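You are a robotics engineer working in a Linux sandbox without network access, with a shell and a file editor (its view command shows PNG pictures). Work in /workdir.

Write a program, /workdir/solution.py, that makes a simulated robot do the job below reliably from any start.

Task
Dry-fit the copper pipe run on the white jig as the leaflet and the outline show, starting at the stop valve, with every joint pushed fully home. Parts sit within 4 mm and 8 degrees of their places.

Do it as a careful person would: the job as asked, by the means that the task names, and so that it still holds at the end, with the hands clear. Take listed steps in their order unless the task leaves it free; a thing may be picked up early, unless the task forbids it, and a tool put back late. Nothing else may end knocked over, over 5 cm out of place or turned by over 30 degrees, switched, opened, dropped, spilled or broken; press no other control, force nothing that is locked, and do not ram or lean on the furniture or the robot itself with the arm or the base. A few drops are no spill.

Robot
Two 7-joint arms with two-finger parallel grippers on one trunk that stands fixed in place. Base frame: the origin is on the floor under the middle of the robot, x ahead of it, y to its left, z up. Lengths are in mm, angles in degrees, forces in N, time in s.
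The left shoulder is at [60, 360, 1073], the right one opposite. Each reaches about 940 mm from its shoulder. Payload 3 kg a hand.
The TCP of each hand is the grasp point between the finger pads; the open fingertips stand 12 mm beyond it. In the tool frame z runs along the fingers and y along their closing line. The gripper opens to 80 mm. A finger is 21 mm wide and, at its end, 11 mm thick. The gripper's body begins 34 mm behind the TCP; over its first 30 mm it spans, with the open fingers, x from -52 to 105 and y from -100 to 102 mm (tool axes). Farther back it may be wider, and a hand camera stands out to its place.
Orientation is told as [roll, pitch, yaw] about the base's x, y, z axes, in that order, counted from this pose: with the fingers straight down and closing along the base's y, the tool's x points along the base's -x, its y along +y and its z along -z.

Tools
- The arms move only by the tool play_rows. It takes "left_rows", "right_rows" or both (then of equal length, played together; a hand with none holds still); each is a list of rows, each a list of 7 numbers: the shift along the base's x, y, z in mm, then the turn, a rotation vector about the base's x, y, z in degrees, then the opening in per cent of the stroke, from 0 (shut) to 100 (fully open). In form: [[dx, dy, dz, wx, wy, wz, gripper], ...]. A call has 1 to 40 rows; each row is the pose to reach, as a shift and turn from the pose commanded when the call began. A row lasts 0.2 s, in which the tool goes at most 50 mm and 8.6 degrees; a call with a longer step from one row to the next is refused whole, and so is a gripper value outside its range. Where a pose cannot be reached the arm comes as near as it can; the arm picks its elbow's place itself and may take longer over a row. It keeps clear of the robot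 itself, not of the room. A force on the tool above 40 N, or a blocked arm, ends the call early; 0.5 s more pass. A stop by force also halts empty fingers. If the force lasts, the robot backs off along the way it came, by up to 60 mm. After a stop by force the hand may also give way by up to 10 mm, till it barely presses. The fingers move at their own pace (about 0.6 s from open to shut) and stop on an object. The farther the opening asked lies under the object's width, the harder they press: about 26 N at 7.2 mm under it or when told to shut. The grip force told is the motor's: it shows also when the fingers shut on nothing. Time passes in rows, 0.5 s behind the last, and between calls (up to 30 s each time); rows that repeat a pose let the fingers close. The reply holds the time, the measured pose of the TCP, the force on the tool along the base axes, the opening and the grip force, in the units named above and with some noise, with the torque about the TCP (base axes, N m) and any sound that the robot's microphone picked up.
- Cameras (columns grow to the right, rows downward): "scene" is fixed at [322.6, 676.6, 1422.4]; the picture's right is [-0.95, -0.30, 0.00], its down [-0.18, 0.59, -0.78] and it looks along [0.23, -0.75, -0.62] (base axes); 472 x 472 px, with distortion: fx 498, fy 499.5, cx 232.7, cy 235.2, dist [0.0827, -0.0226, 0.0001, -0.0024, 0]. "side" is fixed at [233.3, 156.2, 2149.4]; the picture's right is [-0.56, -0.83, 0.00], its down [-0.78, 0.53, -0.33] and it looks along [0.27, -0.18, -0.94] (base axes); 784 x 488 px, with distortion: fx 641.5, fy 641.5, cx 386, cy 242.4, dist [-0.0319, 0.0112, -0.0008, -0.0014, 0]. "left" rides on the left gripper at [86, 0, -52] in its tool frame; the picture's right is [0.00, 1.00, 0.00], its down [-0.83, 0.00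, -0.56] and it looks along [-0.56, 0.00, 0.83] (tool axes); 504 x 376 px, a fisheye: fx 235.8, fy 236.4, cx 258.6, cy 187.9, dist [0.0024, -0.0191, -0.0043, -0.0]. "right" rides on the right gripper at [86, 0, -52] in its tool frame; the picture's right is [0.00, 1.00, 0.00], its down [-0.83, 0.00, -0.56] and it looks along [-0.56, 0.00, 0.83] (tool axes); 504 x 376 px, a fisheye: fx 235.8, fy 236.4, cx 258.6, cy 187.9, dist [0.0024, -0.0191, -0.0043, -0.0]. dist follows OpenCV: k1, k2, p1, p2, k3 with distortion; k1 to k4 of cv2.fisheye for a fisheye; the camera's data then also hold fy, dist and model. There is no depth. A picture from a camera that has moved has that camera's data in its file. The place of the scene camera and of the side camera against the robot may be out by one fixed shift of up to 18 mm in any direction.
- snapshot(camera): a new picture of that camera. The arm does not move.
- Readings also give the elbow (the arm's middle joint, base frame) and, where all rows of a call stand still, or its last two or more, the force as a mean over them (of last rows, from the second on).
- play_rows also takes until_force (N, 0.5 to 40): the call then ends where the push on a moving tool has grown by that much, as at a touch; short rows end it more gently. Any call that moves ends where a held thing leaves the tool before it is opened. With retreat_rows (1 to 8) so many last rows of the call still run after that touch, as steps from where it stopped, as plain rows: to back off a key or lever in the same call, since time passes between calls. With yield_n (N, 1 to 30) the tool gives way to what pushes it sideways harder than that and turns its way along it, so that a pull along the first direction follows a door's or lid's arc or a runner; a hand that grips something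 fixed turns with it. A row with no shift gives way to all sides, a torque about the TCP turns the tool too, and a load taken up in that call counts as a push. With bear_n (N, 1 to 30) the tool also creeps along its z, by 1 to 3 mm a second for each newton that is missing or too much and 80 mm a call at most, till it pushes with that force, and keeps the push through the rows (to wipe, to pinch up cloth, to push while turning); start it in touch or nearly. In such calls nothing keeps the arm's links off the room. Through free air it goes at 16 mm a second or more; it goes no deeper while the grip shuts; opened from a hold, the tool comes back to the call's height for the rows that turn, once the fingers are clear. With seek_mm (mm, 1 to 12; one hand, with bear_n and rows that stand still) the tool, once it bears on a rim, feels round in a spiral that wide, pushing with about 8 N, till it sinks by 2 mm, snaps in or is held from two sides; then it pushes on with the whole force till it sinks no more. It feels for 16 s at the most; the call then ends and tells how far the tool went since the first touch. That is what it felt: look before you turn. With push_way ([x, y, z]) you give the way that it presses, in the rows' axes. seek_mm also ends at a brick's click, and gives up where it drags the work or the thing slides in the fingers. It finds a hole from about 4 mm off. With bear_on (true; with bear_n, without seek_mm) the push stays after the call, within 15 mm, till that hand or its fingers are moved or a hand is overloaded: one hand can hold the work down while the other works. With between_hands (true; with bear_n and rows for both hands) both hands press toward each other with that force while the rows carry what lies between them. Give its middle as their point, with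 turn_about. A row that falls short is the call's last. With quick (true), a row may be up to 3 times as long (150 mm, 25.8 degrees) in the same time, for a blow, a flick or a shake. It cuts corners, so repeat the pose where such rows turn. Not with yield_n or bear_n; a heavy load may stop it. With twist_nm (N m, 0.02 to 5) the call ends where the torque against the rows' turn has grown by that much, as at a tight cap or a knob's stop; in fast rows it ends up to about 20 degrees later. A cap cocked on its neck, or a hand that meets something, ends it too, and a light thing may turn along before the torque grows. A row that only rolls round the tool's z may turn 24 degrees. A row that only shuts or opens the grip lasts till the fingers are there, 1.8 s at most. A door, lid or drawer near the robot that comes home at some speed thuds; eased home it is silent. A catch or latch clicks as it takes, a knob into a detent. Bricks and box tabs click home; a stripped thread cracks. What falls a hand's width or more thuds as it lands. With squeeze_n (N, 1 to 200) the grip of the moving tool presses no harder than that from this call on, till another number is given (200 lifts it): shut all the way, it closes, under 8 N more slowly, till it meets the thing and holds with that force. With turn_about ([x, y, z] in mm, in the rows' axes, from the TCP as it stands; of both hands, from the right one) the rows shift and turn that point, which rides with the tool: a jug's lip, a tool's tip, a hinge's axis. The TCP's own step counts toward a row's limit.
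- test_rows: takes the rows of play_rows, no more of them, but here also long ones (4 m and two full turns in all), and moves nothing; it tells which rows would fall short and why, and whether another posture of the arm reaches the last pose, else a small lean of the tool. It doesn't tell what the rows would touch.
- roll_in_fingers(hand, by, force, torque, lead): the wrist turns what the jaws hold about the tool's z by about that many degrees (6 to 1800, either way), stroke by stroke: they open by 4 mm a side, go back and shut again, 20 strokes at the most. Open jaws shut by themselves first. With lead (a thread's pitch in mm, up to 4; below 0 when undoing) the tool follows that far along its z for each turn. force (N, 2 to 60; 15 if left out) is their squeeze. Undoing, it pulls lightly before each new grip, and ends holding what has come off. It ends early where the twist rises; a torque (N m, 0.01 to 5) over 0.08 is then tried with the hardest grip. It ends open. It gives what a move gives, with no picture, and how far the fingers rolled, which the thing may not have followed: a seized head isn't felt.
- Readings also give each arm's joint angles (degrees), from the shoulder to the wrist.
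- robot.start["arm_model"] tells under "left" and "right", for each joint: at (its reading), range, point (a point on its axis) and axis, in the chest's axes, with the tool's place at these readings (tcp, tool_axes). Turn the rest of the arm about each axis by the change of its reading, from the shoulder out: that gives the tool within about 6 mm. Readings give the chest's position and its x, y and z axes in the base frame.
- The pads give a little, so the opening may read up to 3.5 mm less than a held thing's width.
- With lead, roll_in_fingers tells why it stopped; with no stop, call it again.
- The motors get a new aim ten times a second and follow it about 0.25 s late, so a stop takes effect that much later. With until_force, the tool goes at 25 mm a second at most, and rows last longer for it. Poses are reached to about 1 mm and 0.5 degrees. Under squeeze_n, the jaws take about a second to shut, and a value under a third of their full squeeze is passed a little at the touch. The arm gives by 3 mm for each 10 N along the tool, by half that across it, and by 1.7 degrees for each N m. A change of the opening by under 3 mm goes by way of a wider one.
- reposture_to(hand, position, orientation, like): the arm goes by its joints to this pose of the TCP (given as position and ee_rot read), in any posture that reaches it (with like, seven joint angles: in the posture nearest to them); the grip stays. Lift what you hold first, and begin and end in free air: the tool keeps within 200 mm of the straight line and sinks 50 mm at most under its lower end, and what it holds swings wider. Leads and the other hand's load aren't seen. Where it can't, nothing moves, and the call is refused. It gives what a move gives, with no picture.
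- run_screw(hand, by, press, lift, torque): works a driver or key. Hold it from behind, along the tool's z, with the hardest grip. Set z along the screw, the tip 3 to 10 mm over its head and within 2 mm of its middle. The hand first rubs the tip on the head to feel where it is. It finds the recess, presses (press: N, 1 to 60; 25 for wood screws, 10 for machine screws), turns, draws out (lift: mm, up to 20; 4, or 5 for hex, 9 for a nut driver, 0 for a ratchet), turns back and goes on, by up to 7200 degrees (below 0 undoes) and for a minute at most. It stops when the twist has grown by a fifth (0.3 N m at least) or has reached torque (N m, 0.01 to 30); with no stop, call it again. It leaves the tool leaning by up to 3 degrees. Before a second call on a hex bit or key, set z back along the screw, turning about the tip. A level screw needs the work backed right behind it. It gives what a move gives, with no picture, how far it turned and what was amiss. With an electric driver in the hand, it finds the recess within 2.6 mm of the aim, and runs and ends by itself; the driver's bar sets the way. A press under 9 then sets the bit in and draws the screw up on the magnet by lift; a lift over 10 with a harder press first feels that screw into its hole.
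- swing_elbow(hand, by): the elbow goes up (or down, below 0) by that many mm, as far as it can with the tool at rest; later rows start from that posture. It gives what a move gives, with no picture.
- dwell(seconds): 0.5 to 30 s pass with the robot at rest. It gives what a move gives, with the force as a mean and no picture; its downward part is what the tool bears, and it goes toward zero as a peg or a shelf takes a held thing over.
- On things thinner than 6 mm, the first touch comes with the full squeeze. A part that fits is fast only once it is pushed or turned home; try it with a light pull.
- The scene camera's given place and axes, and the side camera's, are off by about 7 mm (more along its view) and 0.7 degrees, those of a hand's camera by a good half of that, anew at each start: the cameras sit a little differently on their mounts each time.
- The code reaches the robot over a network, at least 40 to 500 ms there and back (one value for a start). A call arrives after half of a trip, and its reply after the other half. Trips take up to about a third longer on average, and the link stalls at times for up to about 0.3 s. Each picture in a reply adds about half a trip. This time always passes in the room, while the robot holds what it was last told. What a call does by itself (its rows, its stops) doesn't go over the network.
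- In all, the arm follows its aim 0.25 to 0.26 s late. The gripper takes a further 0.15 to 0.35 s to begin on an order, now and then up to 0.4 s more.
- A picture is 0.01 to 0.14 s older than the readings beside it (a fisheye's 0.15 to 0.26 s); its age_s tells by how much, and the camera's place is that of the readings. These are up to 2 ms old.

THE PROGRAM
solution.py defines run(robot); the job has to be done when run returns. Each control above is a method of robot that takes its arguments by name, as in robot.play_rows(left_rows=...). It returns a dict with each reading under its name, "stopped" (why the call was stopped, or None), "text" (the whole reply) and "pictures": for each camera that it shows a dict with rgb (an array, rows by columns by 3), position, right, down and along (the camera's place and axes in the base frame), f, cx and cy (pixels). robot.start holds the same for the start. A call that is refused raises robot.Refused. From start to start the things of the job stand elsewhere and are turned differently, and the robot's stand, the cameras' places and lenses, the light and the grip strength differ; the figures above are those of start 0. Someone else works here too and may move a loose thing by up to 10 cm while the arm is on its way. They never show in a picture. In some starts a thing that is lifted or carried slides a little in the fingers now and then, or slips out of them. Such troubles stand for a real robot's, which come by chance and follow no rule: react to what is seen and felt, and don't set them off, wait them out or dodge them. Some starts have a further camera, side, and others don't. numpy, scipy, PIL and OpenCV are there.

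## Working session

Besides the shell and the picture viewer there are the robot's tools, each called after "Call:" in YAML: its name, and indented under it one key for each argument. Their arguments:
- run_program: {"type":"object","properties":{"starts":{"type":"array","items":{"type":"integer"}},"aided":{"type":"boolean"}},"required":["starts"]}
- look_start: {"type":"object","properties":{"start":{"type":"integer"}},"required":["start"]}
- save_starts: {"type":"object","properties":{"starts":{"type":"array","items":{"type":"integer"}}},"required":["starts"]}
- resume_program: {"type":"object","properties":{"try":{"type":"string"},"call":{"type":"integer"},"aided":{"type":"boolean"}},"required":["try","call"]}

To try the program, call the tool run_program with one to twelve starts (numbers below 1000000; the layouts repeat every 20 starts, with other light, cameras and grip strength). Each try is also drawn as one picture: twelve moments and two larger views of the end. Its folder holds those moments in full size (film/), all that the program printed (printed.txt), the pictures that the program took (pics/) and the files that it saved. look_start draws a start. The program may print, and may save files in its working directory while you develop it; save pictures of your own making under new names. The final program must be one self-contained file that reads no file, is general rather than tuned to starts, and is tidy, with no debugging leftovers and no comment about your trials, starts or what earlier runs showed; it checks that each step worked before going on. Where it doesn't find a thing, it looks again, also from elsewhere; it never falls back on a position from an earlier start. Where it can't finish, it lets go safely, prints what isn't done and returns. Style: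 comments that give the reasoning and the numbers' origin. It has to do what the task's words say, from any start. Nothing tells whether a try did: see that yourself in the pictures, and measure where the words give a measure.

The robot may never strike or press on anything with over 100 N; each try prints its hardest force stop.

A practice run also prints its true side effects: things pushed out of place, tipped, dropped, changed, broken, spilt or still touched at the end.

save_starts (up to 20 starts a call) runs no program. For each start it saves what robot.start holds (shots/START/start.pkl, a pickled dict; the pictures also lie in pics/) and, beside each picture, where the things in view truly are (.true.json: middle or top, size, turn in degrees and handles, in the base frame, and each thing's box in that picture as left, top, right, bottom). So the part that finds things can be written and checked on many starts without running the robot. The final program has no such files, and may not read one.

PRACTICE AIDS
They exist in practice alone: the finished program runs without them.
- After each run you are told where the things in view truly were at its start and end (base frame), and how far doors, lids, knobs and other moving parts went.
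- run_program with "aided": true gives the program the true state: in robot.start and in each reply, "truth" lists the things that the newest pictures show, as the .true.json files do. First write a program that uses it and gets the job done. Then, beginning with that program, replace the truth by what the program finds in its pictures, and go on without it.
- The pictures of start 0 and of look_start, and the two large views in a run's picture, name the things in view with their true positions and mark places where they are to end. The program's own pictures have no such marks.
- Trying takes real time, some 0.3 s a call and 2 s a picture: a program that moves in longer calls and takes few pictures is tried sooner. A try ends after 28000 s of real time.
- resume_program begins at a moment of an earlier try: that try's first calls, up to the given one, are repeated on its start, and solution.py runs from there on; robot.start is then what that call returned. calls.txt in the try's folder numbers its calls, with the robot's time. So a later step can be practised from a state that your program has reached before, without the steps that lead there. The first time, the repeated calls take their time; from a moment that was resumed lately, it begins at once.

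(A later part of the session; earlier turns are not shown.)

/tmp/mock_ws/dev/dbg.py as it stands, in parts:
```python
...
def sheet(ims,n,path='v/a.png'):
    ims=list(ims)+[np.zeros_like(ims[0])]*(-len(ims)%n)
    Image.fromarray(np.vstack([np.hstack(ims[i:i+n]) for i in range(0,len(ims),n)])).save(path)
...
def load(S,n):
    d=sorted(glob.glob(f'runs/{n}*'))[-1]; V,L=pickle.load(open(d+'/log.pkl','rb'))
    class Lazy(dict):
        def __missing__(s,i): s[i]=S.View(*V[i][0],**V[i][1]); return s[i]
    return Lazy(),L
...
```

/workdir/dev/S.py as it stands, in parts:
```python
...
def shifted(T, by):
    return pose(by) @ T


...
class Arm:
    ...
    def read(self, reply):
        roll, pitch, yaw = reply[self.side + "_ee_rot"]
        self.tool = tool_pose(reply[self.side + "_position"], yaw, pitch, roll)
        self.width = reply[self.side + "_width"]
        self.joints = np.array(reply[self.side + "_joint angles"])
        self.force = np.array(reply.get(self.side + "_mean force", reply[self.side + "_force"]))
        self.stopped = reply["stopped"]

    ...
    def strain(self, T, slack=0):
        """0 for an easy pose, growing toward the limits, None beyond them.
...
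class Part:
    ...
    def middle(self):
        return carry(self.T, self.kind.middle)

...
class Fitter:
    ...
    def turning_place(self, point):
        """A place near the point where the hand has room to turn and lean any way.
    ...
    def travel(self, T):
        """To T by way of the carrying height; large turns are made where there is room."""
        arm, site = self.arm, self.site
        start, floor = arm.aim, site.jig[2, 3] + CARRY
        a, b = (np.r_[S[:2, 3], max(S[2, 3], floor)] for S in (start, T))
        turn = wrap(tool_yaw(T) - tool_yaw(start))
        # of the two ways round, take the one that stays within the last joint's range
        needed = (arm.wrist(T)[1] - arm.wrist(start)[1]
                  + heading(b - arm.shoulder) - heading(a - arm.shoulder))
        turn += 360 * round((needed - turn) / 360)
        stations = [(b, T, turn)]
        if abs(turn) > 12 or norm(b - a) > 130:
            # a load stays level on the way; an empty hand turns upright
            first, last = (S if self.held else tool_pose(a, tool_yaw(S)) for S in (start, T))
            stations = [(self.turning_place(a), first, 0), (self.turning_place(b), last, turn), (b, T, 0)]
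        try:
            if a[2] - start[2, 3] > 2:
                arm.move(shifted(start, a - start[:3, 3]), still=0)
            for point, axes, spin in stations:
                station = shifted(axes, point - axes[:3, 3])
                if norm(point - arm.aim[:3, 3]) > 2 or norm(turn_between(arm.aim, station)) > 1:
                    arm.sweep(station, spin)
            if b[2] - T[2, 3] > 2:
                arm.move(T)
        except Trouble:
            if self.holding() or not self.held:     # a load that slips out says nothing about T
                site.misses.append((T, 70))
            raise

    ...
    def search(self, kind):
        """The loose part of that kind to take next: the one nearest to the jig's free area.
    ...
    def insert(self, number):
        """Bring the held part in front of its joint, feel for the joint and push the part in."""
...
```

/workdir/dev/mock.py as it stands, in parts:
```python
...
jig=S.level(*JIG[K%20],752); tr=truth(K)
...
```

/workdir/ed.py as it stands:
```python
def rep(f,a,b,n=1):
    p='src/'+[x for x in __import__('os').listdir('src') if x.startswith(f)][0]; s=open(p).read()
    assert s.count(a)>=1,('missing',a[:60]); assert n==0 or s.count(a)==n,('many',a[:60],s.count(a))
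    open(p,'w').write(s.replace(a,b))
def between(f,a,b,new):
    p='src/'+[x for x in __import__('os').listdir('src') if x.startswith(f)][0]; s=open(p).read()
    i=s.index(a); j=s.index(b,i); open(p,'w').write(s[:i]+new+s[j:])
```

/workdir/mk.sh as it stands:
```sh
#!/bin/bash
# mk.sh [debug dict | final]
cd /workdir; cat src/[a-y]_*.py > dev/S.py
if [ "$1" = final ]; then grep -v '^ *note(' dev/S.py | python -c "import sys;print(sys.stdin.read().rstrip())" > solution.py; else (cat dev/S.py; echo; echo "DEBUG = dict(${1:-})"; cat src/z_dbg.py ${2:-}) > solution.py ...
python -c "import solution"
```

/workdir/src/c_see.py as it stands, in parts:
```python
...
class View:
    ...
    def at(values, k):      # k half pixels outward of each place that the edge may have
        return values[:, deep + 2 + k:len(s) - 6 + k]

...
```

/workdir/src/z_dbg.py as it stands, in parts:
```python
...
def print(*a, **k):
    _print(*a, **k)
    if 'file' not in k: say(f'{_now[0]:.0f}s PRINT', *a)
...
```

View /workdir/runs/047_start179/film.png

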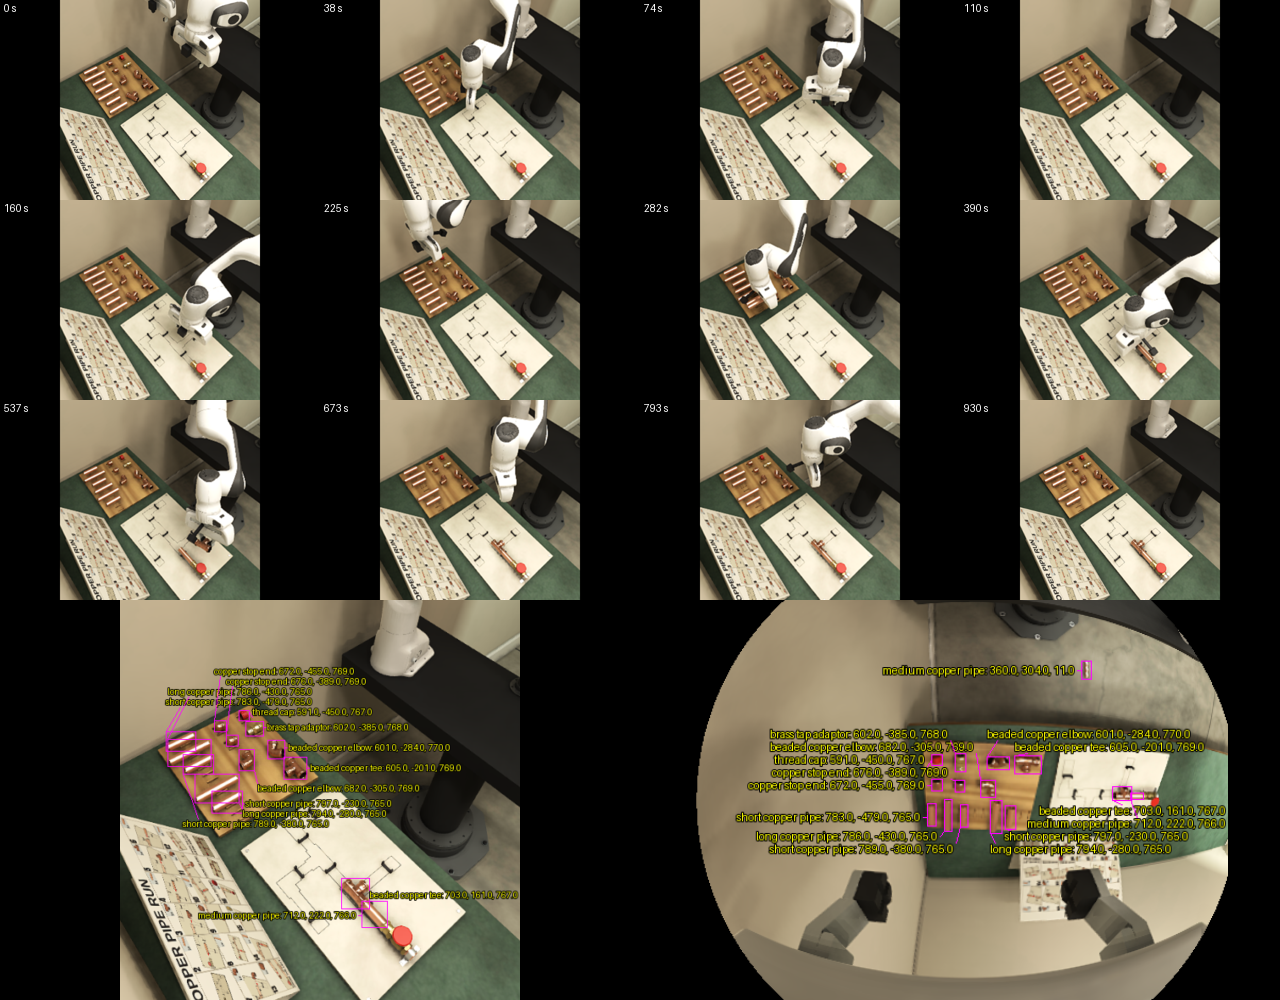

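```bash
cd /workdir; cut -c1-260 runs/047_start179/trace.txt | sed -n 40,52p; cat > /tmp/a.py <<'E'
import sys,time,itertools; sys.path.insert(0,'dev')
import S; from S import *; from dbg import *
V,L=load(S,'047_start179')
print([(e['who'],e['views'],e['t']) for e in L[-3:]])
v0=L[-1]['views'][0]
for v in range(v0,v0+3): print(v,V[v].place[:3,3].round())
sheet([np.ascontiguousarray(V[v].data['rgb']) for v in range(v0,v0+2)],2)
E
python /tmp/a.py; grep -h "left the tool\|left the fingers" runs/04[0-7]*/trace.txt | cut -c1-110; grep -c "left the tool" runs/04[0-7]*/trace.txt
```

```text
595s measure [1] medium pipe [790.9 -329.4 764.9 0.0 -0.0 176.5] 0.71 # 69
595s plan [2] 4 right [39.0 -0.0 3.4 0.0 -0.0 180.0] at [752.0 -327.0 768.4 -0.0 0.0 -3.5]
   pick # 70 0.99 [-0.4 0.4 -0.0 0.0 -0.0 0.2]
626s take [0] 20.80 [39.0 -0.0 3.4 0.0 -0.0 180.0]
634s PRINT Step 4: the right arm didn't get there: stopped in row 17 (right hand): the held thing left the tool; the commanded pose is now the measured one.
   !! 635.10 {'heard': 'thud, thud'}
642s take_stock [0] 14 v 42 shor(797,-230,177) long(785,-430,176) shor(788,-380,177) shor(782,-480,176) elbo(673,-295,-92) long(794,-280,177) stop(675,-389,-92) elbo(615,-285,133) stop(672,-455,-88) tee(595,-201,-92) thre(591,-449,-8) adap(601,-384,177)
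   seen 3 0.71 gap -0.74 [0.3 0.7 -0.0 0.1 -0.0 0.1] # 71
662s take_stock [5] 14 v 44 long(785,-430,176) shor(788,-380,177) shor(782,-480,176) long(794,-280,177) shor(797,-230,177) stop(674,-389,-3) thre(591,-449,-8) elbo(673,-294,-93) stop(670,-453,-8) elbo(615,-285,130) tee(595,-201,-92) adap(601,-384,177)
676s take_stock [0] 14 v 45 long(785,-430,176) shor(788,-380,177) shor(782,-480,176) long(794,-280,177) shor(797,-230,177) stop(674,-389,-3) thre(591,-449,-8) elbo(673,-294,-93) stop(670,-453,-8) elbo(615,-285,130) tee(595,-201,-92) adap(601,-384,177)
686s take_stock [0] 14 v 46 long(785,-430,176) shor(788,-380,177) shor(782,-480,176) long(794,-280,177) shor(797,-230,177) stop(674,-389,-3) thre(591,-449,-8) elbo(673,-294,-93) stop(670,-453,-8) elbo(615,-285,130) tee(595,-201,-92) adap(601,-384,177)
695s take_stock [2] 14 v 47 long(785,-430,176) shor(788,-380,177) shor(782,-480,176) stop(674,-389,-3) thre(591,-449,-8) stop(670,-453,-8) elbo(615,-285,130) tee(595,-201,-92) adap(601,-384,177) long(794,-280,177) shor(797,-230,177) elbo(673,-294,-93)
707s take_stock [4] 14 v 48 long(785,-430,176) shor(788,-380,177) shor(782,-480,176) tee(595,-201,-92) long(794,-280,177) shor(797,-230,177) elbo(673,-294,-92) stop(674,-389,-3) thre(591,-449,-8) stop(670,-453,-8) elbo(613,-286,129) adap(601,-384,177)
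[('inspect', [43], 653.0), ('inspect', [43], 653.0), ('inspect', [43], 653.0)]
43 [705. 164. 956.]
44 [ 707. -325. 1047.]
45 [ 695.   13. 1046.]
921s PRINT Step 9: the right arm didn't get there: stopped in row 16 (right hand): the held thing left the too
671s PRINT Step 5: the right arm didn't get there: stopped in row 7 (right hand): the held thing left the tool
1776s PRINT Step 12: the right arm didn't get there: stopped in row 7 (right hand): the held thing left the to
2186s PRINT Step 13: the right arm didn't get there: stopped in row 18 (right hand): the held thing left the t
2584s PRINT Step 14: the right arm didn't get there: stopped in row 18 (right hand): the held thing left the t
2893s PRINT Step 15: the right arm didn't get there: stopped in row 12 (right hand): the held thing left the t
291s PRINT Step 2: the right arm didn't get there: stopped in row 3 (right hand): the held thing left the tool
264s PRINT Step 2: the right arm didn't get there: stopped in row 9 (right hand): the held thing left the tool
1954s PRINT Step 13: the left arm didn't get there: stopped in row 6 (left hand): the held thing left the tool
2690s PRINT Step 15: the right arm didn't get there: stopped in row 11 (right hand): the held thing left the t
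2749s PRINT Step 15: the right arm didn't get there: stopped in row 23 (right hand): the held thing left the t
2907s PRINT Step 15: the right arm didn't get there: stopped in row 3 (right hand): the held thing left the to
950s PRINT Step 9: the right arm didn't get there: stopped in row 21 (right hand): the held thing left the too
1919s PRINT Step 14: the right arm didn't get there: stopped in row 5 (right hand): the held thing left the to
2091s PRINT Step 14: the right arm didn't get there: stopped in row 1 (right hand): the held thing left the to
2334s PRINT Step 15: the right arm didn't get there: stopped in row 21 (right hand): the held thing left the t
242s PRINT Step 2: the right arm didn't get there: stopped in row 3 (right hand): the held thing left the tool
1178s PRINT Step 11: the right arm didn't get there: stopped in row 8 (right hand): the held thing left the to
945s PRINT Step 10: the right arm didn't get there: stopped in row 10 (right hand): the held thing left the to
1753s PRINT Step 14: the right arm didn't get there: stopped in row 1 (right hand): the held thing left the to
919s PRINT Step 8: the right arm didn't get there: stopped in row 1 (right hand): the held thing left the tool
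475s PRINT Step 4: the right arm didn't get there: stopped in row 15 (right hand): the held thing left the too
289s PRINT Step 2: the right arm didn't get there: stopped in row 3 (right hand): the held thing left the tool
794s PRINT Step 5: the right arm didn't get there: stopped in row 3 (right hand): the held thing left the tool
1367s PRINT Step 10: the short pipe has left the fingers.
1544s PRINT Step 11: the right arm didn't get there: stopped in row 17 (right hand): the held thing left the t
788s PRINT Step 6: the right arm didn't get there: stopped in row 13 (right hand): the held thing left the too
692s PRINT Step 6: the left arm didn't get there: stopped in row 1 (left hand): the held thing left the tool; 
1418s PRINT Step 10: the right arm didn't get there: stopped in row 1 (right hand): the held thing left the to
1724s PRINT Step 11: the right arm didn't get there: stopped in row 13 (right hand): the held thing left the t
634s PRINT Step 4: the right arm didn't get there: stopped in row 17 (right hand): the held thing left the too
runs/040_start114/trace.txt:1
runs/040_start117/trace.txt:0
runs/040_start120/trace.txt:5
runs/040_start128/trace.txt:1
runs/041_start121/trace.txt:0
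runs/041_start122/trace.txt:0
runs/041_start125/trace.txt:5
runs/041_start126/trace.txt:4
runs/041_start127/trace.txt:0
runs/041_start129/trace.txt:0
runs/041_start138/trace.txt:2
runs/041_start139/trace.txt:0
runs/042_start143/trace.txt:2
runs/042_start144/trace.txt:0
runs/042_start150/trace.txt:0
runs/042_start151/trace.txt:0
runs/042_start152/trace.txt:0
runs/042_start153/trace.txt:0
runs/042_start155/trace.txt:1
runs/042_start156/trace.txt:1
runs/043_start153/trace.txt:0
runs/046_start160/trace.txt:0
runs/046_start163/trace.txt:0
runs/046_start165/trace.txt:3
runs/046_start168/trace.txt:1
runs/046_start173/trace.txt:1
runs/046_start179/trace.txt:2
runs/047_start179/trace.txt:1
```

View /workdir/v/a.png

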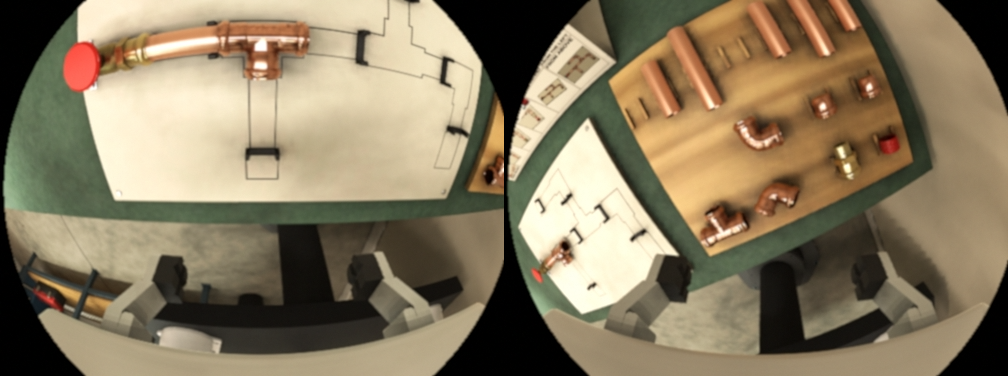

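```bash
cd /workdir; cat > /tmp/a.py <<'E'
import sys,re,glob,pickle; sys.path.insert(0,'dev')
import numpy as np
for d in sorted(glob.glob('runs/04[0-7]*')):
    try: lines=open(d+'/trace.txt').read().split('\n')
    except: continue
    if not any('left the' in l for l in lines): continue
    V,L=pickle.load(open(d+'/log.pkl','rb')); jig=[e for e in L if e['who']=='cal'][-1]['r'][0][:2,3]
    for i,l in enumerate(lines):
        if 'left the' in l:
            step=re.search(r'Step (\d+)',l).group(1); row=re.search(r'row (\d+)',l)
            ts=next((x for x in lines[i:] if 'take_stock' in x),None); m=next((x for x in lines[i:] if ' measure [' in x),None)
            pl=[x for x in lines[:i] if ' plan [' in x][-1]; at=re.search(r'at \[([-\d.]+) ([-\d.]+)',pl)
            v=int(re.search(r' v (\d+)',ts).group(1)); c=np.array(V[v][0][0]['position'][:2])
            mm=re.search(r'\] ([a-z ]+) \[([-\d. ]+)\]',m) if m else None
            p=np.array(mm.group(2).split(),float) if mm else np.full(6,np.nan)
            print(d[5:],'step',step,'row',row and row.group(1),'from',(np.array(at.groups(),float)-jig).round(),'drop',(c-jig).round(),'found',mm and mm.group(1),(p[:2]-jig).round(),p[5],'moved',(p[:2]-c).round())
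E
python /tmp/a.py
```

```text
040_start114 step 9 row 16 from [ -20. -551.] drop [ -88. -267.] found stop end [ -48. -278.] 172.4 moved [ 40. -12.]
040_start120 step 5 row 7 from [ -27. -371.] drop [ -23. -208.] found tee [  -4. -278.] -92.4 moved [ 20. -70.]
040_start120 step 12 row 7 from [  90. -588.] drop [ -16. -382.] found long pipe [  -7. -508.] 146.9 moved [   9. -126.]
040_start120 step 13 row 18 from [ -50. -619.] drop [ -91. -112.] found stop end [ -67. -132.] -76.5 moved [ 24. -19.]
040_start120 step 14 row 18 from [  63. -637.] drop [ -92. -114.] found short pipe [ -79. -137.] 85.1 moved [ 12. -23.]
040_start120 step 15 row 12 from [-104. -555.] drop [-114. -435.] found adaptor [-115. -486.] 91.8 moved [ -1. -51.]
040_start128 step 2 row 3 from [  14. -303.] drop [  13. -302.] found medium pipe [  53. -302.] 0.9 moved [40.  0.]
041_start125 step 2 row 9 from [  43. -325.] drop [ -25. -147.] found medium pipe [  36. -197.] 17.2 moved [ 61. -50.]
041_start125 step 13 row 6 from [ -94. -105.] drop [  53. -143.] found stop end [ 56. -75.] -126.5 moved [ 2. 69.]
041_start125 step 15 row 11 from [ -72. -548.] drop [ -94. -434.] found adaptor [ -98. -500.] -143.9 moved [ -4. -66.]
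041_start125 step 15 row 23 from [ -82. -488.] drop [-129. -234.] found adaptor [ -49. -290.] -135.7 moved [ 80. -56.]
041_start125 step 15 row 3 from [ -82. -488.] drop [ -92. -118.] found adaptor [ -90. -114.] 72.0 moved [2. 4.]
041_start126 step 9 row 21 from [ -49. -551.] drop [-122. -142.] found stop end [-118. -234.] -88.9 moved [  4. -92.]
041_start126 step 14 row 5 from [  63. -631.] drop [  62. -556.] found short pipe [  50. -562.] 42.4 moved [-12.  -6.]
041_start126 step 14 row 1 from [  71. -542.] drop [  72. -543.] found short pipe [  50. -560.] 42.4 moved [-22. -18.]
041_start126 step 15 row 21 from [-105. -552.] drop [-121. -325.] found adaptor [-123. -329.] 99.2 moved [-1. -4.]
041_start138 step 2 row 3 from [  32. -333.] drop [  29. -334.] found medium pipe [  70. -332.] 1.3 moved [40.  2.]
041_start138 step 11 row 8 from [ -45. -469.] drop [ -24. -392.] found elbow [ -57. -431.] 107.4 moved [-33. -38.]
042_start143 step 10 row 10 from [ 103. -508.] drop [  38. -239.] found short pipe [  11. -336.] -2.0 moved [-26. -97.]
042_start143 step 14 row 1 from [  83. -610.] drop [  82. -610.] found short pipe [  82. -610.] 4.8 moved [0. 0.]
042_start155 step 8 row 1 from [ 131. -408.] drop [ 131. -409.] found long pipe [  84. -408.] -1.3 moved [-47.   1.]
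042_start156 step 4 row 15 from [  13. -485.] drop [ -86. -134.] found medium pipe [ -91. -139.] 71.0 moved [-6. -5.]
046_start165 step 2 row 3 from [  43. -325.] drop [-66.  -2.] found medium pipe [-64.  44.] 90.7 moved [ 2. 45.]
046_start165 step 5 row 3 from [  -7. -360.] drop [  -6. -360.] found tee [ -29. -361.] -85.6 moved [-23.  -1.]
046_start165 step 10 row None from [ 122. -521.] drop [ 138. -123.] found short pipe [ 105. -102.] -0.7 moved [-33.  22.]
046_start165 step 11 row 17 from [ -30. -463.] drop [   3. -270.] found elbow [  24. -295.] 49.3 moved [ 20. -25.]
046_start168 step 6 row 13 from [  83. -351.] drop [ -49. -222.] found short pipe [ -23. -245.] 88.2 moved [ 26. -23.]
046_start173 step 6 row 1 from [-119. -113.] drop [ -90. -114.] found short pipe [ -88. -112.] 0.0 moved [2. 2.]
046_start179 step 10 row 1 from [ 105. -542.] drop [ 105. -542.] found short pipe [  77. -540.] 175.2 moved [-29.   2.]
046_start179 step 11 row 13 from [ -10. -458.] drop [-104. -191.] found None [nan nan] nan moved [nan nan]
047_start179 step 4 row 17 from [  40. -488.] drop [-120. -136.] found None [nan nan] nan moved [nan nan]
```

```bash
cd /workdir; export PYTHONPATH=$PYTHONPATH:/workdir; python - <<'E'
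from ed import *
rep('h_','''            stations = [(self.turning_place(a), first, 0), (self.turning_place(b), last, turn), (b, T, 0)]
''','''            places = [self.turning_place(point) for point in (a, b)]
            if self.held:
                # The table ends 30 mm in front of the jig, and a round part that falls there
                # rolls off. So a load is turned in one place, as far in as the jig's middle.
                far = max((self.turning_place((max(x, site.jig[0, 3] - 20), y, z)) for x, y, z in (a, b)),
                          key=lambda point: point[0])
                if all(arm.strain(shifted(S, far - S[:3, 3])) is not None for S in (start, T)):
                    places = far, far
            stations = [(places[0], first, 0), (places[1], last, turn), (b, T, 0)]
''')
E
./mk.sh; ls dev; cat dev/mall.sh; sed -n 1,200p dev/mock.py | head -150
```

```text
S.py
b1.py
b2.py
b3.py
b4.py
ba0.py
ba1.py
base0.py
c1.py
c2.py
c3.py
c4.py
cal1.py
cal2.py
cal3.py
cal4.py
cal5.py
cal6.py
cam0.py
ctx.py
dbg.py
e2.py
e3.py
e4.py
e5.py
e6.py
h1.py
h2.py
h3.py
h4.py
k1.py
lay.pkl
lay.py
m1.py
m10.py
m2.py
m3.py
m4.py
m5.py
m6.py
m7.py
m8.py
m9.py
mall.sh
mk2.py
mock.py
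outl.pkl
ov1.py
p1.py
p2.py
p3.py
p4.py
sf.py
st.py
t1.py
t2.py
t3.py
t4.py
t5.py
t6.py
t7.py
w1.py
x0.pkl
x1.py
x2.py
x3.py
x4.py
x5.py
export OMP_NUM_THREADS=1 OPENBLAS_NUM_THREADS=1; mkdir -p /tmp/mk; cd /workdir
echo "$@" | tr ' ' '\n' | xargs -P2 -I{} sh -c 'python dev/mock.py {} > /tmp/mk/{} 2>&1'
for k in "$@"; do cat /tmp/mk/$k | cut -c1-700; done
"""kinematic mock: python dev/mock.py K [seed]"""
import sys;sys.path.insert(0,'dev')
import S,pickle,time,traceback; import numpy as np
from numpy.linalg import norm,inv
from t1 import truth
K=int(sys.argv[1]); rng=np.random.default_rng(int(sys.argv[2]) if len(sys.argv)>2 else 0); VERB=len(sys.argv)>3
JIG={0:(662,161),1:(662,61),2:(612,111),3:(562,11),4:(512,111),5:(562,161),6:(612,161),7:(512,111),8:(712,61),9:(612,161),10:(512,61),11:(512,111),12:(612,161),13:(562,11),14:(562,161),15:(562,161),16:(712,111),17:(612,161),18:(512,161),19:(712,161)}
jig=S.level(*JIG[K%20],752); tr=truth(K)
KINDS={'short':S.SHORT,'medium':S.MEDIUM,'long':S.LONG,'tee':S.TEE,'elbow':S.ELBOW,'end':S.STOP_END,'adaptor':S.ADAPTOR,'cap':S.CAP}
pipes=[t for t in tr if t['name'].endswith('copper pipe')]; byaw=pipes[0]['yaw']+90
board=S.level(*np.mean([t['centre'] for t in pipes],0)[:2],754,byaw)@S.pose((-87,0,0)); size=np.array([305.,340])
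leaf=[t for t in tr if 'leaflet' in t['name']]
lf=S.level(*leaf[0]['centre'][:2],740,leaf[0]['yaw']+90)@S.pose((-96.5,0,0)) if leaf else jig@S.level(rng.uniform(165,180),-170,-12,rng.uniform(-4,4))
leaflet=S.Wall(lf[:3,3],lf[:3,:3]@S.unit(np.array([-1,0,.36])),lf[1,3]-(210 if leaf else 300)); wall=S.Wall(S.carry(jig,(0,-696,-12)),np.array([0,1.,0]))
world=S.Site(jig); world.boards.append((board,-size/2,size/2)); world.walls=[wall]
for t in tr:
    k=next((KINDS[w] for w in t['name'].split() if w in KINDS),None)
    if k and 'board' not in t['name'] and 'leaflet' not in t['name']:
        yaw=t['yaw']+90 if k.is_pipe else t['yaw']-90 if k.is_round else t['yaw']
        T=S.level(*t['centre'],yaw)@S.pose(-k.middle*(1,1,0)); world.loose.append(S.Part(k,world.lay(k,T[:2,3],yaw)))
        if not k.is_round and t['tilt']>3: world.loose[-1].T=S.shifted(world.loose[-1].T,(0,0,-6))@S.pose(turn=np.array([1,-1,0])*t['tilt']*.707)
world.add_rails()
worst={}; cur=['']
def mark(name,v):
    if v<worst.get(name,(1e9,))[0]: worst[name]=(round(float(v)),cur[0],[f.name for f in traceback.extract_stack() if f.filename.endswith('S.py')][-5:-1])
def pts(a,joints):
    m=a.model; T=a.chest; out=[]
    for p,ax,t in zip(m['point'],S.unit(m['axis']),joints-m['at']):
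        out.append((S.carry(T,p),T[:3,:3]@ax)); T=T@S.pose(p,ax*t)@S.pose(-p)
    return out
def wc(a,joints):
    (p,u),(q,v)=pts(a,joints)[4:6]; return p+u*((q-p)@u)
def caps(a):
    T,_,(el,_)=a.chain(a.joints); w=wc(a,a.joints)
    return np.vstack([np.linspace(el,w,5),S.carry(T,[(0,0,-70),(0,0,-150),(0,0,-230)])])
class Robot:
    class Refused(Exception): pass
    def __init__(s):
        s.start=pickle.load(open(f'shots/{K%20}/start.pkl','rb')); s.t=0; s.A={k:S.Arm(s,k) for k in ('left','right')}
        for k,a in s.A.items(): a.tool=a.chain(a.joints)[0]; a.aim=a.tool; a.wall=wall
        s.start=dict(s.start,**s.reply())
    def reply(s,stopped=None):
        r=dict(time=s.t,stopped=stopped,text='')
        for k,a in s.A.items():
            r[k+'_position']=a.tool[:3,3]; r[k+'_ee_rot']=S.Rotation.from_matrix((a.tool@S.DOWNWARD)[:3,:3]).as_euler('xyz',degrees=True)
            r[k+'_width']=a.width; r[k+'_joint angles']=a.joints; r[k+'_force']=np.zeros(3)
        return r
    def watch(s,a,fast):
        T,_,(el,_)=a.chain(a.joints); lo,hi=a.model['range'].T
        mark('elbow-wall',(el-wall[0])@wall[1]-120); mark('wrist-wall',(wc(a,a.joints)-wall[0])@wall[1]-105); mark('wrist-table',wc(a,a.joints)[2]-770-100)
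        mark('twist',100-abs(a.joints[[2,4]]).max()); mark('limit',np.minimum(a.joints-lo,hi-a.joints).min())
        corners=S.carry(T,S.hand_boxes(a.width)[:,S.CORNERS,range(3)].reshape(-1,3))
        mark('hand-wall',((corners-wall[0])@wall[1]).min())
        c=corners[(corners[:,2]<1005)&(corners[:,1]>leaflet.end)]
        if len(c): mark('hand-leaflet',((c-leaflet[0])@leaflet[1]).min())
        o=s.A['left' if a.side=='right' else 'right']; mark('hands',norm(caps(a)[:,None]-caps(o),axis=2).min())
        if fast and f.site and f.site.loose and T[2,3]<900:
            ob=f.site.obstacles(); w=f.site.walls; f.site.walls=[]
            mark('room',f.site.clearance(T,a.width,ob)); f.site.walls=w
            if f.held and a.side==f.arm.side:
                c=S.carry(T@inv(f.grasp),f.held.kind.cloud[::6]); near=ob[(abs(ob[:,:2]-T[:2,3])<130).all(1),:3]
                if len(near) and c[:,2].min()>775: mark('load',S.cKDTree(near).query(c)[0].min())
    def ik(s,a,T):
        lo,hi=a.model['range'].T; q=a.joints
        for _ in range(6):
            P,J,_=a.chain(q); e=np.r_[(T-P)[:3,3],S.turn_between(P,T)]
            if norm(e)<.05: break
            free=np.ones(7)
            for _ in range(3):
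                M=J*free; d=M.T@np.linalg.solve(M@M.T+.01*np.eye(6),e); over=((q+d<lo)|(q+d>hi))&(free>0)
                if not over.any(): break
                free[over]=0
            q=np.clip(q+d*min(1,15/(abs(d).max()+1e-9)),lo,hi)
        a.joints=q; a.tool=a.chain(q)[0]
    def play_rows(s,left_rows=None,right_rows=None,**o):
        a=s.A['left' if left_rows else 'right']; rows=np.array(left_rows or right_rows); A=a.aim; d=np.diff(np.vstack([np.zeros(7),rows]),axis=0)
        assert len(rows)<=40 and norm(d[:,:3],axis=1).max()<50 and 0<=rows[:,6].min() and rows[:,6].max()<=100,rows
        for r,dd in zip(rows,d):
            T=S.pose(turn=r[3:6])@A; T[:3,3]=A[:3,3]+r[:3]
            assert norm(S.turn_between(a.aim,T))<8.6
            a.aim=T; s.t+=.2
            if norm(dd[:6])>0 and ('until_force' not in o or r is rows[-1] or (r==rows[-1]).all()): s.ik(a,T); s.watch(a,norm(dd[:3])>11)
            a.width=r[6]*.8 if r[6]>0 or not ('squeeze_n' in o or f.held) else gripw[0]-2
        s.t+=.8
        return s.reply()
    def reposture_to(s,hand,position,orientation,like):
        a=s.A[hand]; a.aim=S.tool_pose(position,*orientation[::-1]); a.joints=np.clip(like,*a.model['range'].T); s.ik(a,a.aim); s.watch(a,False); s.t+=2; count['repost']+=1; return s.reply()
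    def dwell(s,seconds): s.t+=seconds+.3; return s.reply()
gripw=[0]; count=S.Counter()
class V:
    def __init__(s,arm): s.place=s.reported=arm.tool@S.CAMERA; s.hand=[]; s.maps={}; s.data={'rgb':0}; count['look']+=1
    def plan(s,*a): return np.full((4,3),100),np.ones(4,bool)
S.Arm.look=lambda s,b=():V(s)
S.View=lambda d:None
S.find_jig=lambda v,h:(1,jig); S.locate=lambda v,j:(0,0); S.calibrate=lambda j,sh:(print('shots',len(sh)) if len(sh)<18 else 0,(jig,[np.eye(4)]*2))[1]
S.find_board=lambda v,t:(board,wall); S.find_leaflet=lambda v,t:[leaflet]
S.filling=lambda *a:1; S.hollowness=lambda *a:0; S.note=lambda *a:None
S.resting_pose=lambda site,p,v:(p,.8)
def fit(kind,start,*a,**k):
    fr=sys._getframe(1)
    while fr.f_code.co_name.startswith('<'): fr=fr.f_back
    if fr.f_code.co_name=='measure':
        p=fr.f_locals['part']; return p.T,.8*(kind is p.kind)
    return start,.8
S.fit=fit
def stock(s,view,centre,half=200):
    if not s.site.loose and not s.site.placed: s.site.loose=list(world.loose)
S.Fitter.take_stock=stock
_feel=S.Arm.feel
def feel(s,shift,force,pace=1):
    who=sys._getframe(1).f_code.co_name; shift=np.array(shift,float); L=norm(shift); u=shift/L; free=1e9
    if who=='lay_down': free=(s.tool@inv(f.grasp))[2,3]-752-f.held.kind.rest
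    if who=='push': free=(f.site.goal(num[0])-s.tool@inv(f.grasp))[:3,3]@u
    if who=='press' and abs(u[2])<.3: free=L-max(0,sys._getframe(1).f_locals['past']-2)
    if free>1e-2: _feel(s,u*min(L,free),force,pace)
    return free<L
S.Arm.feel=feel
num=[0]
def wrap(name,pre=None,post=None):
    g=getattr(S.Fitter,name)
    def h(s,*a,**k):
        if pre: pre(*a)
        t=time.process_time()
        try: r=g(s,*a,**k)
        finally: cpu[name]+=time.process_time()-t
        if post: post(r,*a)
        return r
    setattr(S.Fitter,name,h)
cpu=S.Counter(); plans=[]
wrap('take',lambda p,t,w:gripw.__setitem__(0,w))
wrap('do_step',lambda n,a:(num.__setitem__(0,n),cur.__setitem__(0,n)))
wrap('finish',lambda:cur.__setitem__(0,'fin'))
wrap('plan',post=lambda r,p,n,sl=0:plans.append(f"{n}{r[0].side[0]}{'>' if r[3] is not None else ''}{'/'*(r[1].width==37)}{'!'*sl}"))
wrap('viewpoint'); wrap('press')
_ca=S.Arm.check_arrival
def ca(s):
    T=s.aim
    try: _ca(s)
    except S.Trouble: print('  REACH',cur[0],s.side,[x.name for x in traceback.extract_stack() if x.filename.endswith('S.py')][-6:],np.r_[T[:3,3],S.Rotation.from_matrix((T@S.DOWNWARD)[:3,:3]).as_euler('xyz',degrees=True)].round(),s.joints.round(),s.strain(T)); raise
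S.Arm.check_arrival=ca
_adj=S.Fitter.press
def adj(s,*a):
    try: return _adj(s,*a)
    except S.Trouble as e: print('  press',a,e); raise
S.Fitter.press=adj
R=Robot(); f=S.Fitter(R)
_seat=S.Fitter.seat
def seat(s,n):
    _seat(s,n)
    try: s.press(n,S.STEPS[n].push,S.HOME)
```

```bash
cd /workdir; nproc; cat dev/x1.py | head -40; (bash dev/mall.sh 19 8 16 0 1 4 > /tmp/m1.txt 2>&1; cat /tmp/m1.txt)
```

```text
2

def _run(self):
    self.survey_jig(0); self.survey_table(0); site = self.site; arm = self.arms[0]
    spots = iter([(-90, -60), (-90, -170), (60, -200), (60, -40)])
    for kind, number in ((CAP, 16), (STOP_END, 9), (ADAPTOR, 15)):
      for k, side in enumerate((0, 180)):
        try:
            part = min((p for p in site.loose if p.kind is kind), key=lambda p: norm(p.middle() - carry(site.jig, (*RELAY, 0))))
            self.measure(part)
            if k == 0:
                a, grasp, tool, relay = self.plan(part, number); self.pick(part, number, a, grasp, tool); self.put_aside(); self.measure(part)
            width = 26 if kind is CAP else 29
            tool = tool_pose(part.middle() + (0, 0, 2), heading(part.T[:3, 0]) + side, -25) @ pose((0, 0, -3.4))
            a = min(self.arms, key=lambda a: 99 if a.strain(tool) is None else a.strain(tool) + (a is not self.arm)); self.use(a)
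            self.travel(tool @ pose((0, 0, -55))); self.take(part, tool, width); a.move(shifted(a.aim, 20 * UP), pace=8)
            xyz = carry(site.jig, (*RELAY, max(kind.nose, 15) + 2))
            c, leave = cheapest((site.cost(a, T, [width], site.obstacles()), T) for yaw in range(0, 360, 15) for T in [tool_pose(xyz, yaw, 52) @ pose((0, 0, -3.4))])
            self.lay_down(leave); site.loose.remove(part)
            self.look_over(self.focus)
            part = min((p for p in site.loose if p.kind is kind), key=lambda p: norm(p.middle() - xyz)); say('STOCK', part.T)
            self.measure(part); say('FITS', [(round(float(e['q']), 2), on_end(e['T'])) for e in LOG[-6:]])
            if on_end(part.T):
                self.topple(part); self.look_over(self.focus)
                part = min((p for p in site.loose if p.kind is kind), key=lambda p: norm(p.middle() - xyz)); say('STOCK2', part.T)
            if k == 1:
                self.measure(part); a, grasp, tool, relay = self.plan(part, number); self.pick(part, number, a, grasp, tool)
                self.lay_down(shifted(site.jig, site.jig[:3, :3] @ np.r_[next(spots), kind.rest]) @ pose(turn=(0, 0, tool_yaw(a.aim) - tool_yaw(self.grasp))) @ self.grasp)
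        except Trouble as e: print(kind.name, e); self.put_aside()
Fitter.run = _run
== 19 (712, 161)
The run is fitted and checked.
2r> 2l 3r 4r 5r 6r 7r 8r 9r 10r> 10l 11r> 11l 12r> 12l 13r> 13l 14r> 14r 15r 16r> 16r | sim 3469s cpu 125 {'repost': 196, 'look': 128} {'viewpoint': 9, 'plan': 57, 'press': 12}
2:90l(-90,0,0;8) 3:90r(180,20,0;16) 4:90r(90,0,-8;7) 5:90r(180,0,0;17) 6:90r(90,0,0;8) 7:90r(90,0,0;8) 8:0r(180,0,0;8) 9:0r(180,0,0;8) 10:180l(180,20,8;7) 11:180l(180,28,8;10) 5:0l(180,0,0;8) 11:90l(180,28,0;15) 12:-90l(-90,0,8;7) 13:-90l(-90,0,8;7) 11:90l(180,28,0;15) 7:90l(-90,-10,8;7) 7:180l(0,-10,-8;7) 14:0r(180,0,0;8) 15:0r(180,0,0;8) 16:0r(0,0,0;8) 7:90r(90,0,0;8) 13:-90l(-90,0,8;7) 11:90l(180,28,0;15) 9:0l(180,0,0;8) 16:0l(180,0,0;8) 7:180l(180,20,0;7) 11:180l(180,28,0;7)
{'elbow-wall': 45, 'wrist-wall': 21, 'wrist-table': 43, 'twist': 29, 'limit': 11, 'hand-wall': 8, 'hand-leaflet': 11, 'hands': 368, 'room': 6, 'load': 9}
== 8 (712, 61)
The run is fitted and checked.
2r 3r 4r 5r 6r 7r 8r 9r 10r 11r 12r> 12l 13r> 13l 14r 15r 16r> 16r | sim 3088s cpu 95 {'repost': 164, 'look': 116} {'viewpoint': 8, 'plan': 38, 'press': 12}
2:90r(90,0,-8;7) 3:90r(90,0,0;8) 4:90r(90,0,0;8) 5:90r(0,0,0;17) 6:90r(90,0,0;8) 7:90r(90,0,0;8) 8:0r(180,0,0;8) 9:0r(180,0,0;8) 10:180r(180,20,0;7) 11:180r(180,28,-8;10) 5:0r(180,0,0;8) 11:90r(180,20,0;16) 12:-90l(180,20,0;16) 13:-90l(180,20,0;16) 11:90r(0,-20,0;16) 7:90r(90,0,0;8) 7:180r(0,0,0;8) 14:0r(180,0,0;8) 15:0r(180,0,0;8) 16:0r(180,0,0;8) 7:90r(90,0,0;8) 13:-90l(0,-20,0;16) 11:90r(0,-20,0;16) 9:0r(0,0,0;8) 16:0r(0,0,0;8) 7:180r(0,0,0;8) 11:180r(0,-20,8;16)
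{'elbow-wall': 59, 'wrist-wall': 29, 'wrist-table': 43, 'twist': 21, 'limit': 14, 'hand-wall': 6, 'hand-leaflet': 6, 'hands': 417, 'room': 6, 'load': 6}
== 16 (712, 111)
The run is fitted and checked.
2r 3r 4r 5r 6r 7r 8r 9r 10r 11r 12r> 12l 13r> 13l 14r> 14r 15r 16r> 16r | sim 3163s cpu 96 {'repost': 172, 'look': 119} {'viewpoint': 9, 'plan': 37, 'press': 12}
2:90r(180,20,0;16) 3:90r(90,0,-8;7) 4:90r(90,0,0;8) 5:90r(180,0,0;17) 6:90r(90,0,0;8) 7:90r(90,0,0;8) 8:0r(180,0,0;8) 9:0r(180,0,0;8) 10:180r(180,20,-8;7) 11:180r(180,28,-8;10) 5:0r(180,0,0;8) 11:90r(180,20,0;16) 12:-90l(-90,0,8;7) 13:-90l(-90,0,8;7) 11:90r(0,-20,0;16) 7:90r(90,0,0;8) 7:180r(0,0,0;8) 14:0r(180,0,0;8) 15:0r(180,0,0;8) 16:0r(180,0,0;8) 7:90r(90,0,0;8) 13:-90l(0,-10,0;17) 11:90r(0,-20,0;16) 9:0r(0,0,0;8) 16:0r(0,0,0;8) 7:180r(0,0,0;8) 11:180r(180,28,-8;10)
{'elbow-wall': 52, 'wrist-wall': 20, 'wrist-table': 44, 'twist': 38, 'limit': 13, 'hand-wall': 9, 'hands': 409, 'hand-leaflet': 9, 'room': 6, 'load': 4}
  !! load (4, 2, ['enter', 'settle', 'move', '<genexpr>'])
== 0 (662, 161)
The run is fitted and checked.
2r 3l 4r 5r 6r 7r 8r 9r 10r 11r> 11l 12r> 12l 13r> 13l 14r> 14r 15r 16r> 16r | sim 3319s cpu 109 {'repost': 203, 'look': 122} {'viewpoint': 10, 'plan': 45, 'press': 11}
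2:90r(180,20,0;16) 3:90l(-90,0,0;8) 4:90r(90,0,0;8) 5:90r(0,0,0;17) 6:90r(90,0,0;8) 7:90r(90,0,0;8) 8:0r(180,0,0;8) 9:0r(180,0,0;8) 10:180r(180,20,-8;7) 11:180l(0,-10,-8;7) 5:0l(0,0,0;8) 11:90l(-90,0,8;7) 12:-90l(-90,0,8;7) 13:-90l(-90,0,8;7) 11:90l(-90,0,8;7) 7:90l(-90,0,0;8) 7:180l(0,0,0;8) 14:0r(180,0,0;8) 15:0r(180,0,0;8) 16:0r(0,0,0;8) 7:90r(90,0,0;8) 13:-90l(0,0,0;17) 11:90l(-90,0,8;7) 9:0l(0,0,0;8) 16:0l(0,0,0;8) 7:180l(0,0,0;8) 11:180l(0,-10,-8;7)
{'elbow-wall': 41, 'wrist-wall': 17, 'wrist-table': 62, 'twist': 47, 'limit': 11, 'hand-wall': 10, 'hands': 367, 'hand-leaflet': 9, 'room': 6, 'load': 12}
== 1 (662, 61)
The run is fitted and checked.
2r 3r 4r 5r 6r 7r 8r 9r 10r 11r> 11r 12r 13r> 13l 14r> 14r 15r 16r> 16r | sim 3022s cpu 94 {'repost': 141, 'look': 119} {'viewpoint': 10, 'plan': 36, 'press': 12}
2:90r(90,0,0;8) 3:90r(90,0,0;8) 4:90r(90,0,0;8) 5:90r(0,0,0;17) 6:90r(90,0,0;8) 7:90r(90,0,0;8) 8:0r(180,0,0;8) 9:0r(180,0,0;8) 10:180r(0,-10,0;7) 11:180r(0,-10,8;7) 5:0r(0,0,0;8) 11:90r(90,0,0;8) 12:-90r(180,28,0;15) 13:-90l(-90,0,8;7) 11:90r(90,0,0;8) 7:90r(90,0,0;8) 7:180r(0,0,0;8) 14:0r(180,0,0;8) 15:0r(180,0,0;8) 16:0r(180,0,0;8) 7:90r(90,0,0;8) 13:-90l(-90,0,8;7) 11:90r(90,0,0;8) 9:0r(0,0,0;8) 16:0r(0,0,0;8) 7:180r(0,0,0;8) 11:180r(0,-10,8;7)
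{'elbow-wall': 54, 'wrist-wall': 18, 'wrist-table': 67, 'twist': 49, 'limit': 12, 'hand-wall': 15, 'hands': 394, 'hand-leaflet': 8, 'room': 8, 'load': 18}
== 4 (512, 111)
The run is fitted and checked.
2r 3l 4r 5r 6l 7l 8r 9r 10r 11r 12r 13r> 13r 14r> 14l 15r 16r> 16l | sim 3099s cpu 99 {'repost': 173, 'look': 116} {'viewpoint': 12, 'plan': 40, 'press': 9}
2:90r(90,0,0;8) 3:90l(-90,0,0;8) 4:90r(90,0,0;8) 5:90r(0,0,0;17) 6:90l(-90,0,0;8) 7:90l(-90,0,0;8) 8:0r(180,0,0;8) 9:0r(180,0,0;8) 10:180r(0,0,0;8) 11:180r(0,0,0;8) 5:0r(0,0,0;8) 11:90r(90,0,0;8) 12:-90r(90,0,-8;7) 13:-90r(90,0,-8;7) 11:90r(90,0,0;8) 7:90r(90,0,0;8) 7:180r(0,0,0;8) 14:0l(180,0,0;8) 15:0r(180,-10,0;7) 16:0l(180,0,0;8) 7:90l(-90,0,0;8) 13:-90l(-90,0,8;7) 11:90l(-90,0,0;8) 9:0l(0,10,0;7) 16:0l(0,0,0;8) 7:180l(0,0,0;8) 11:180l(0,0,0;8)
{'elbow-wall': 38, 'wrist-wall': 15, 'wrist-table': 95, 'twist': 54, 'limit': 4, 'hand-wall': 9, 'hand-leaflet': 8, 'hands': 272, 'room': 8, 'load': 11}
```

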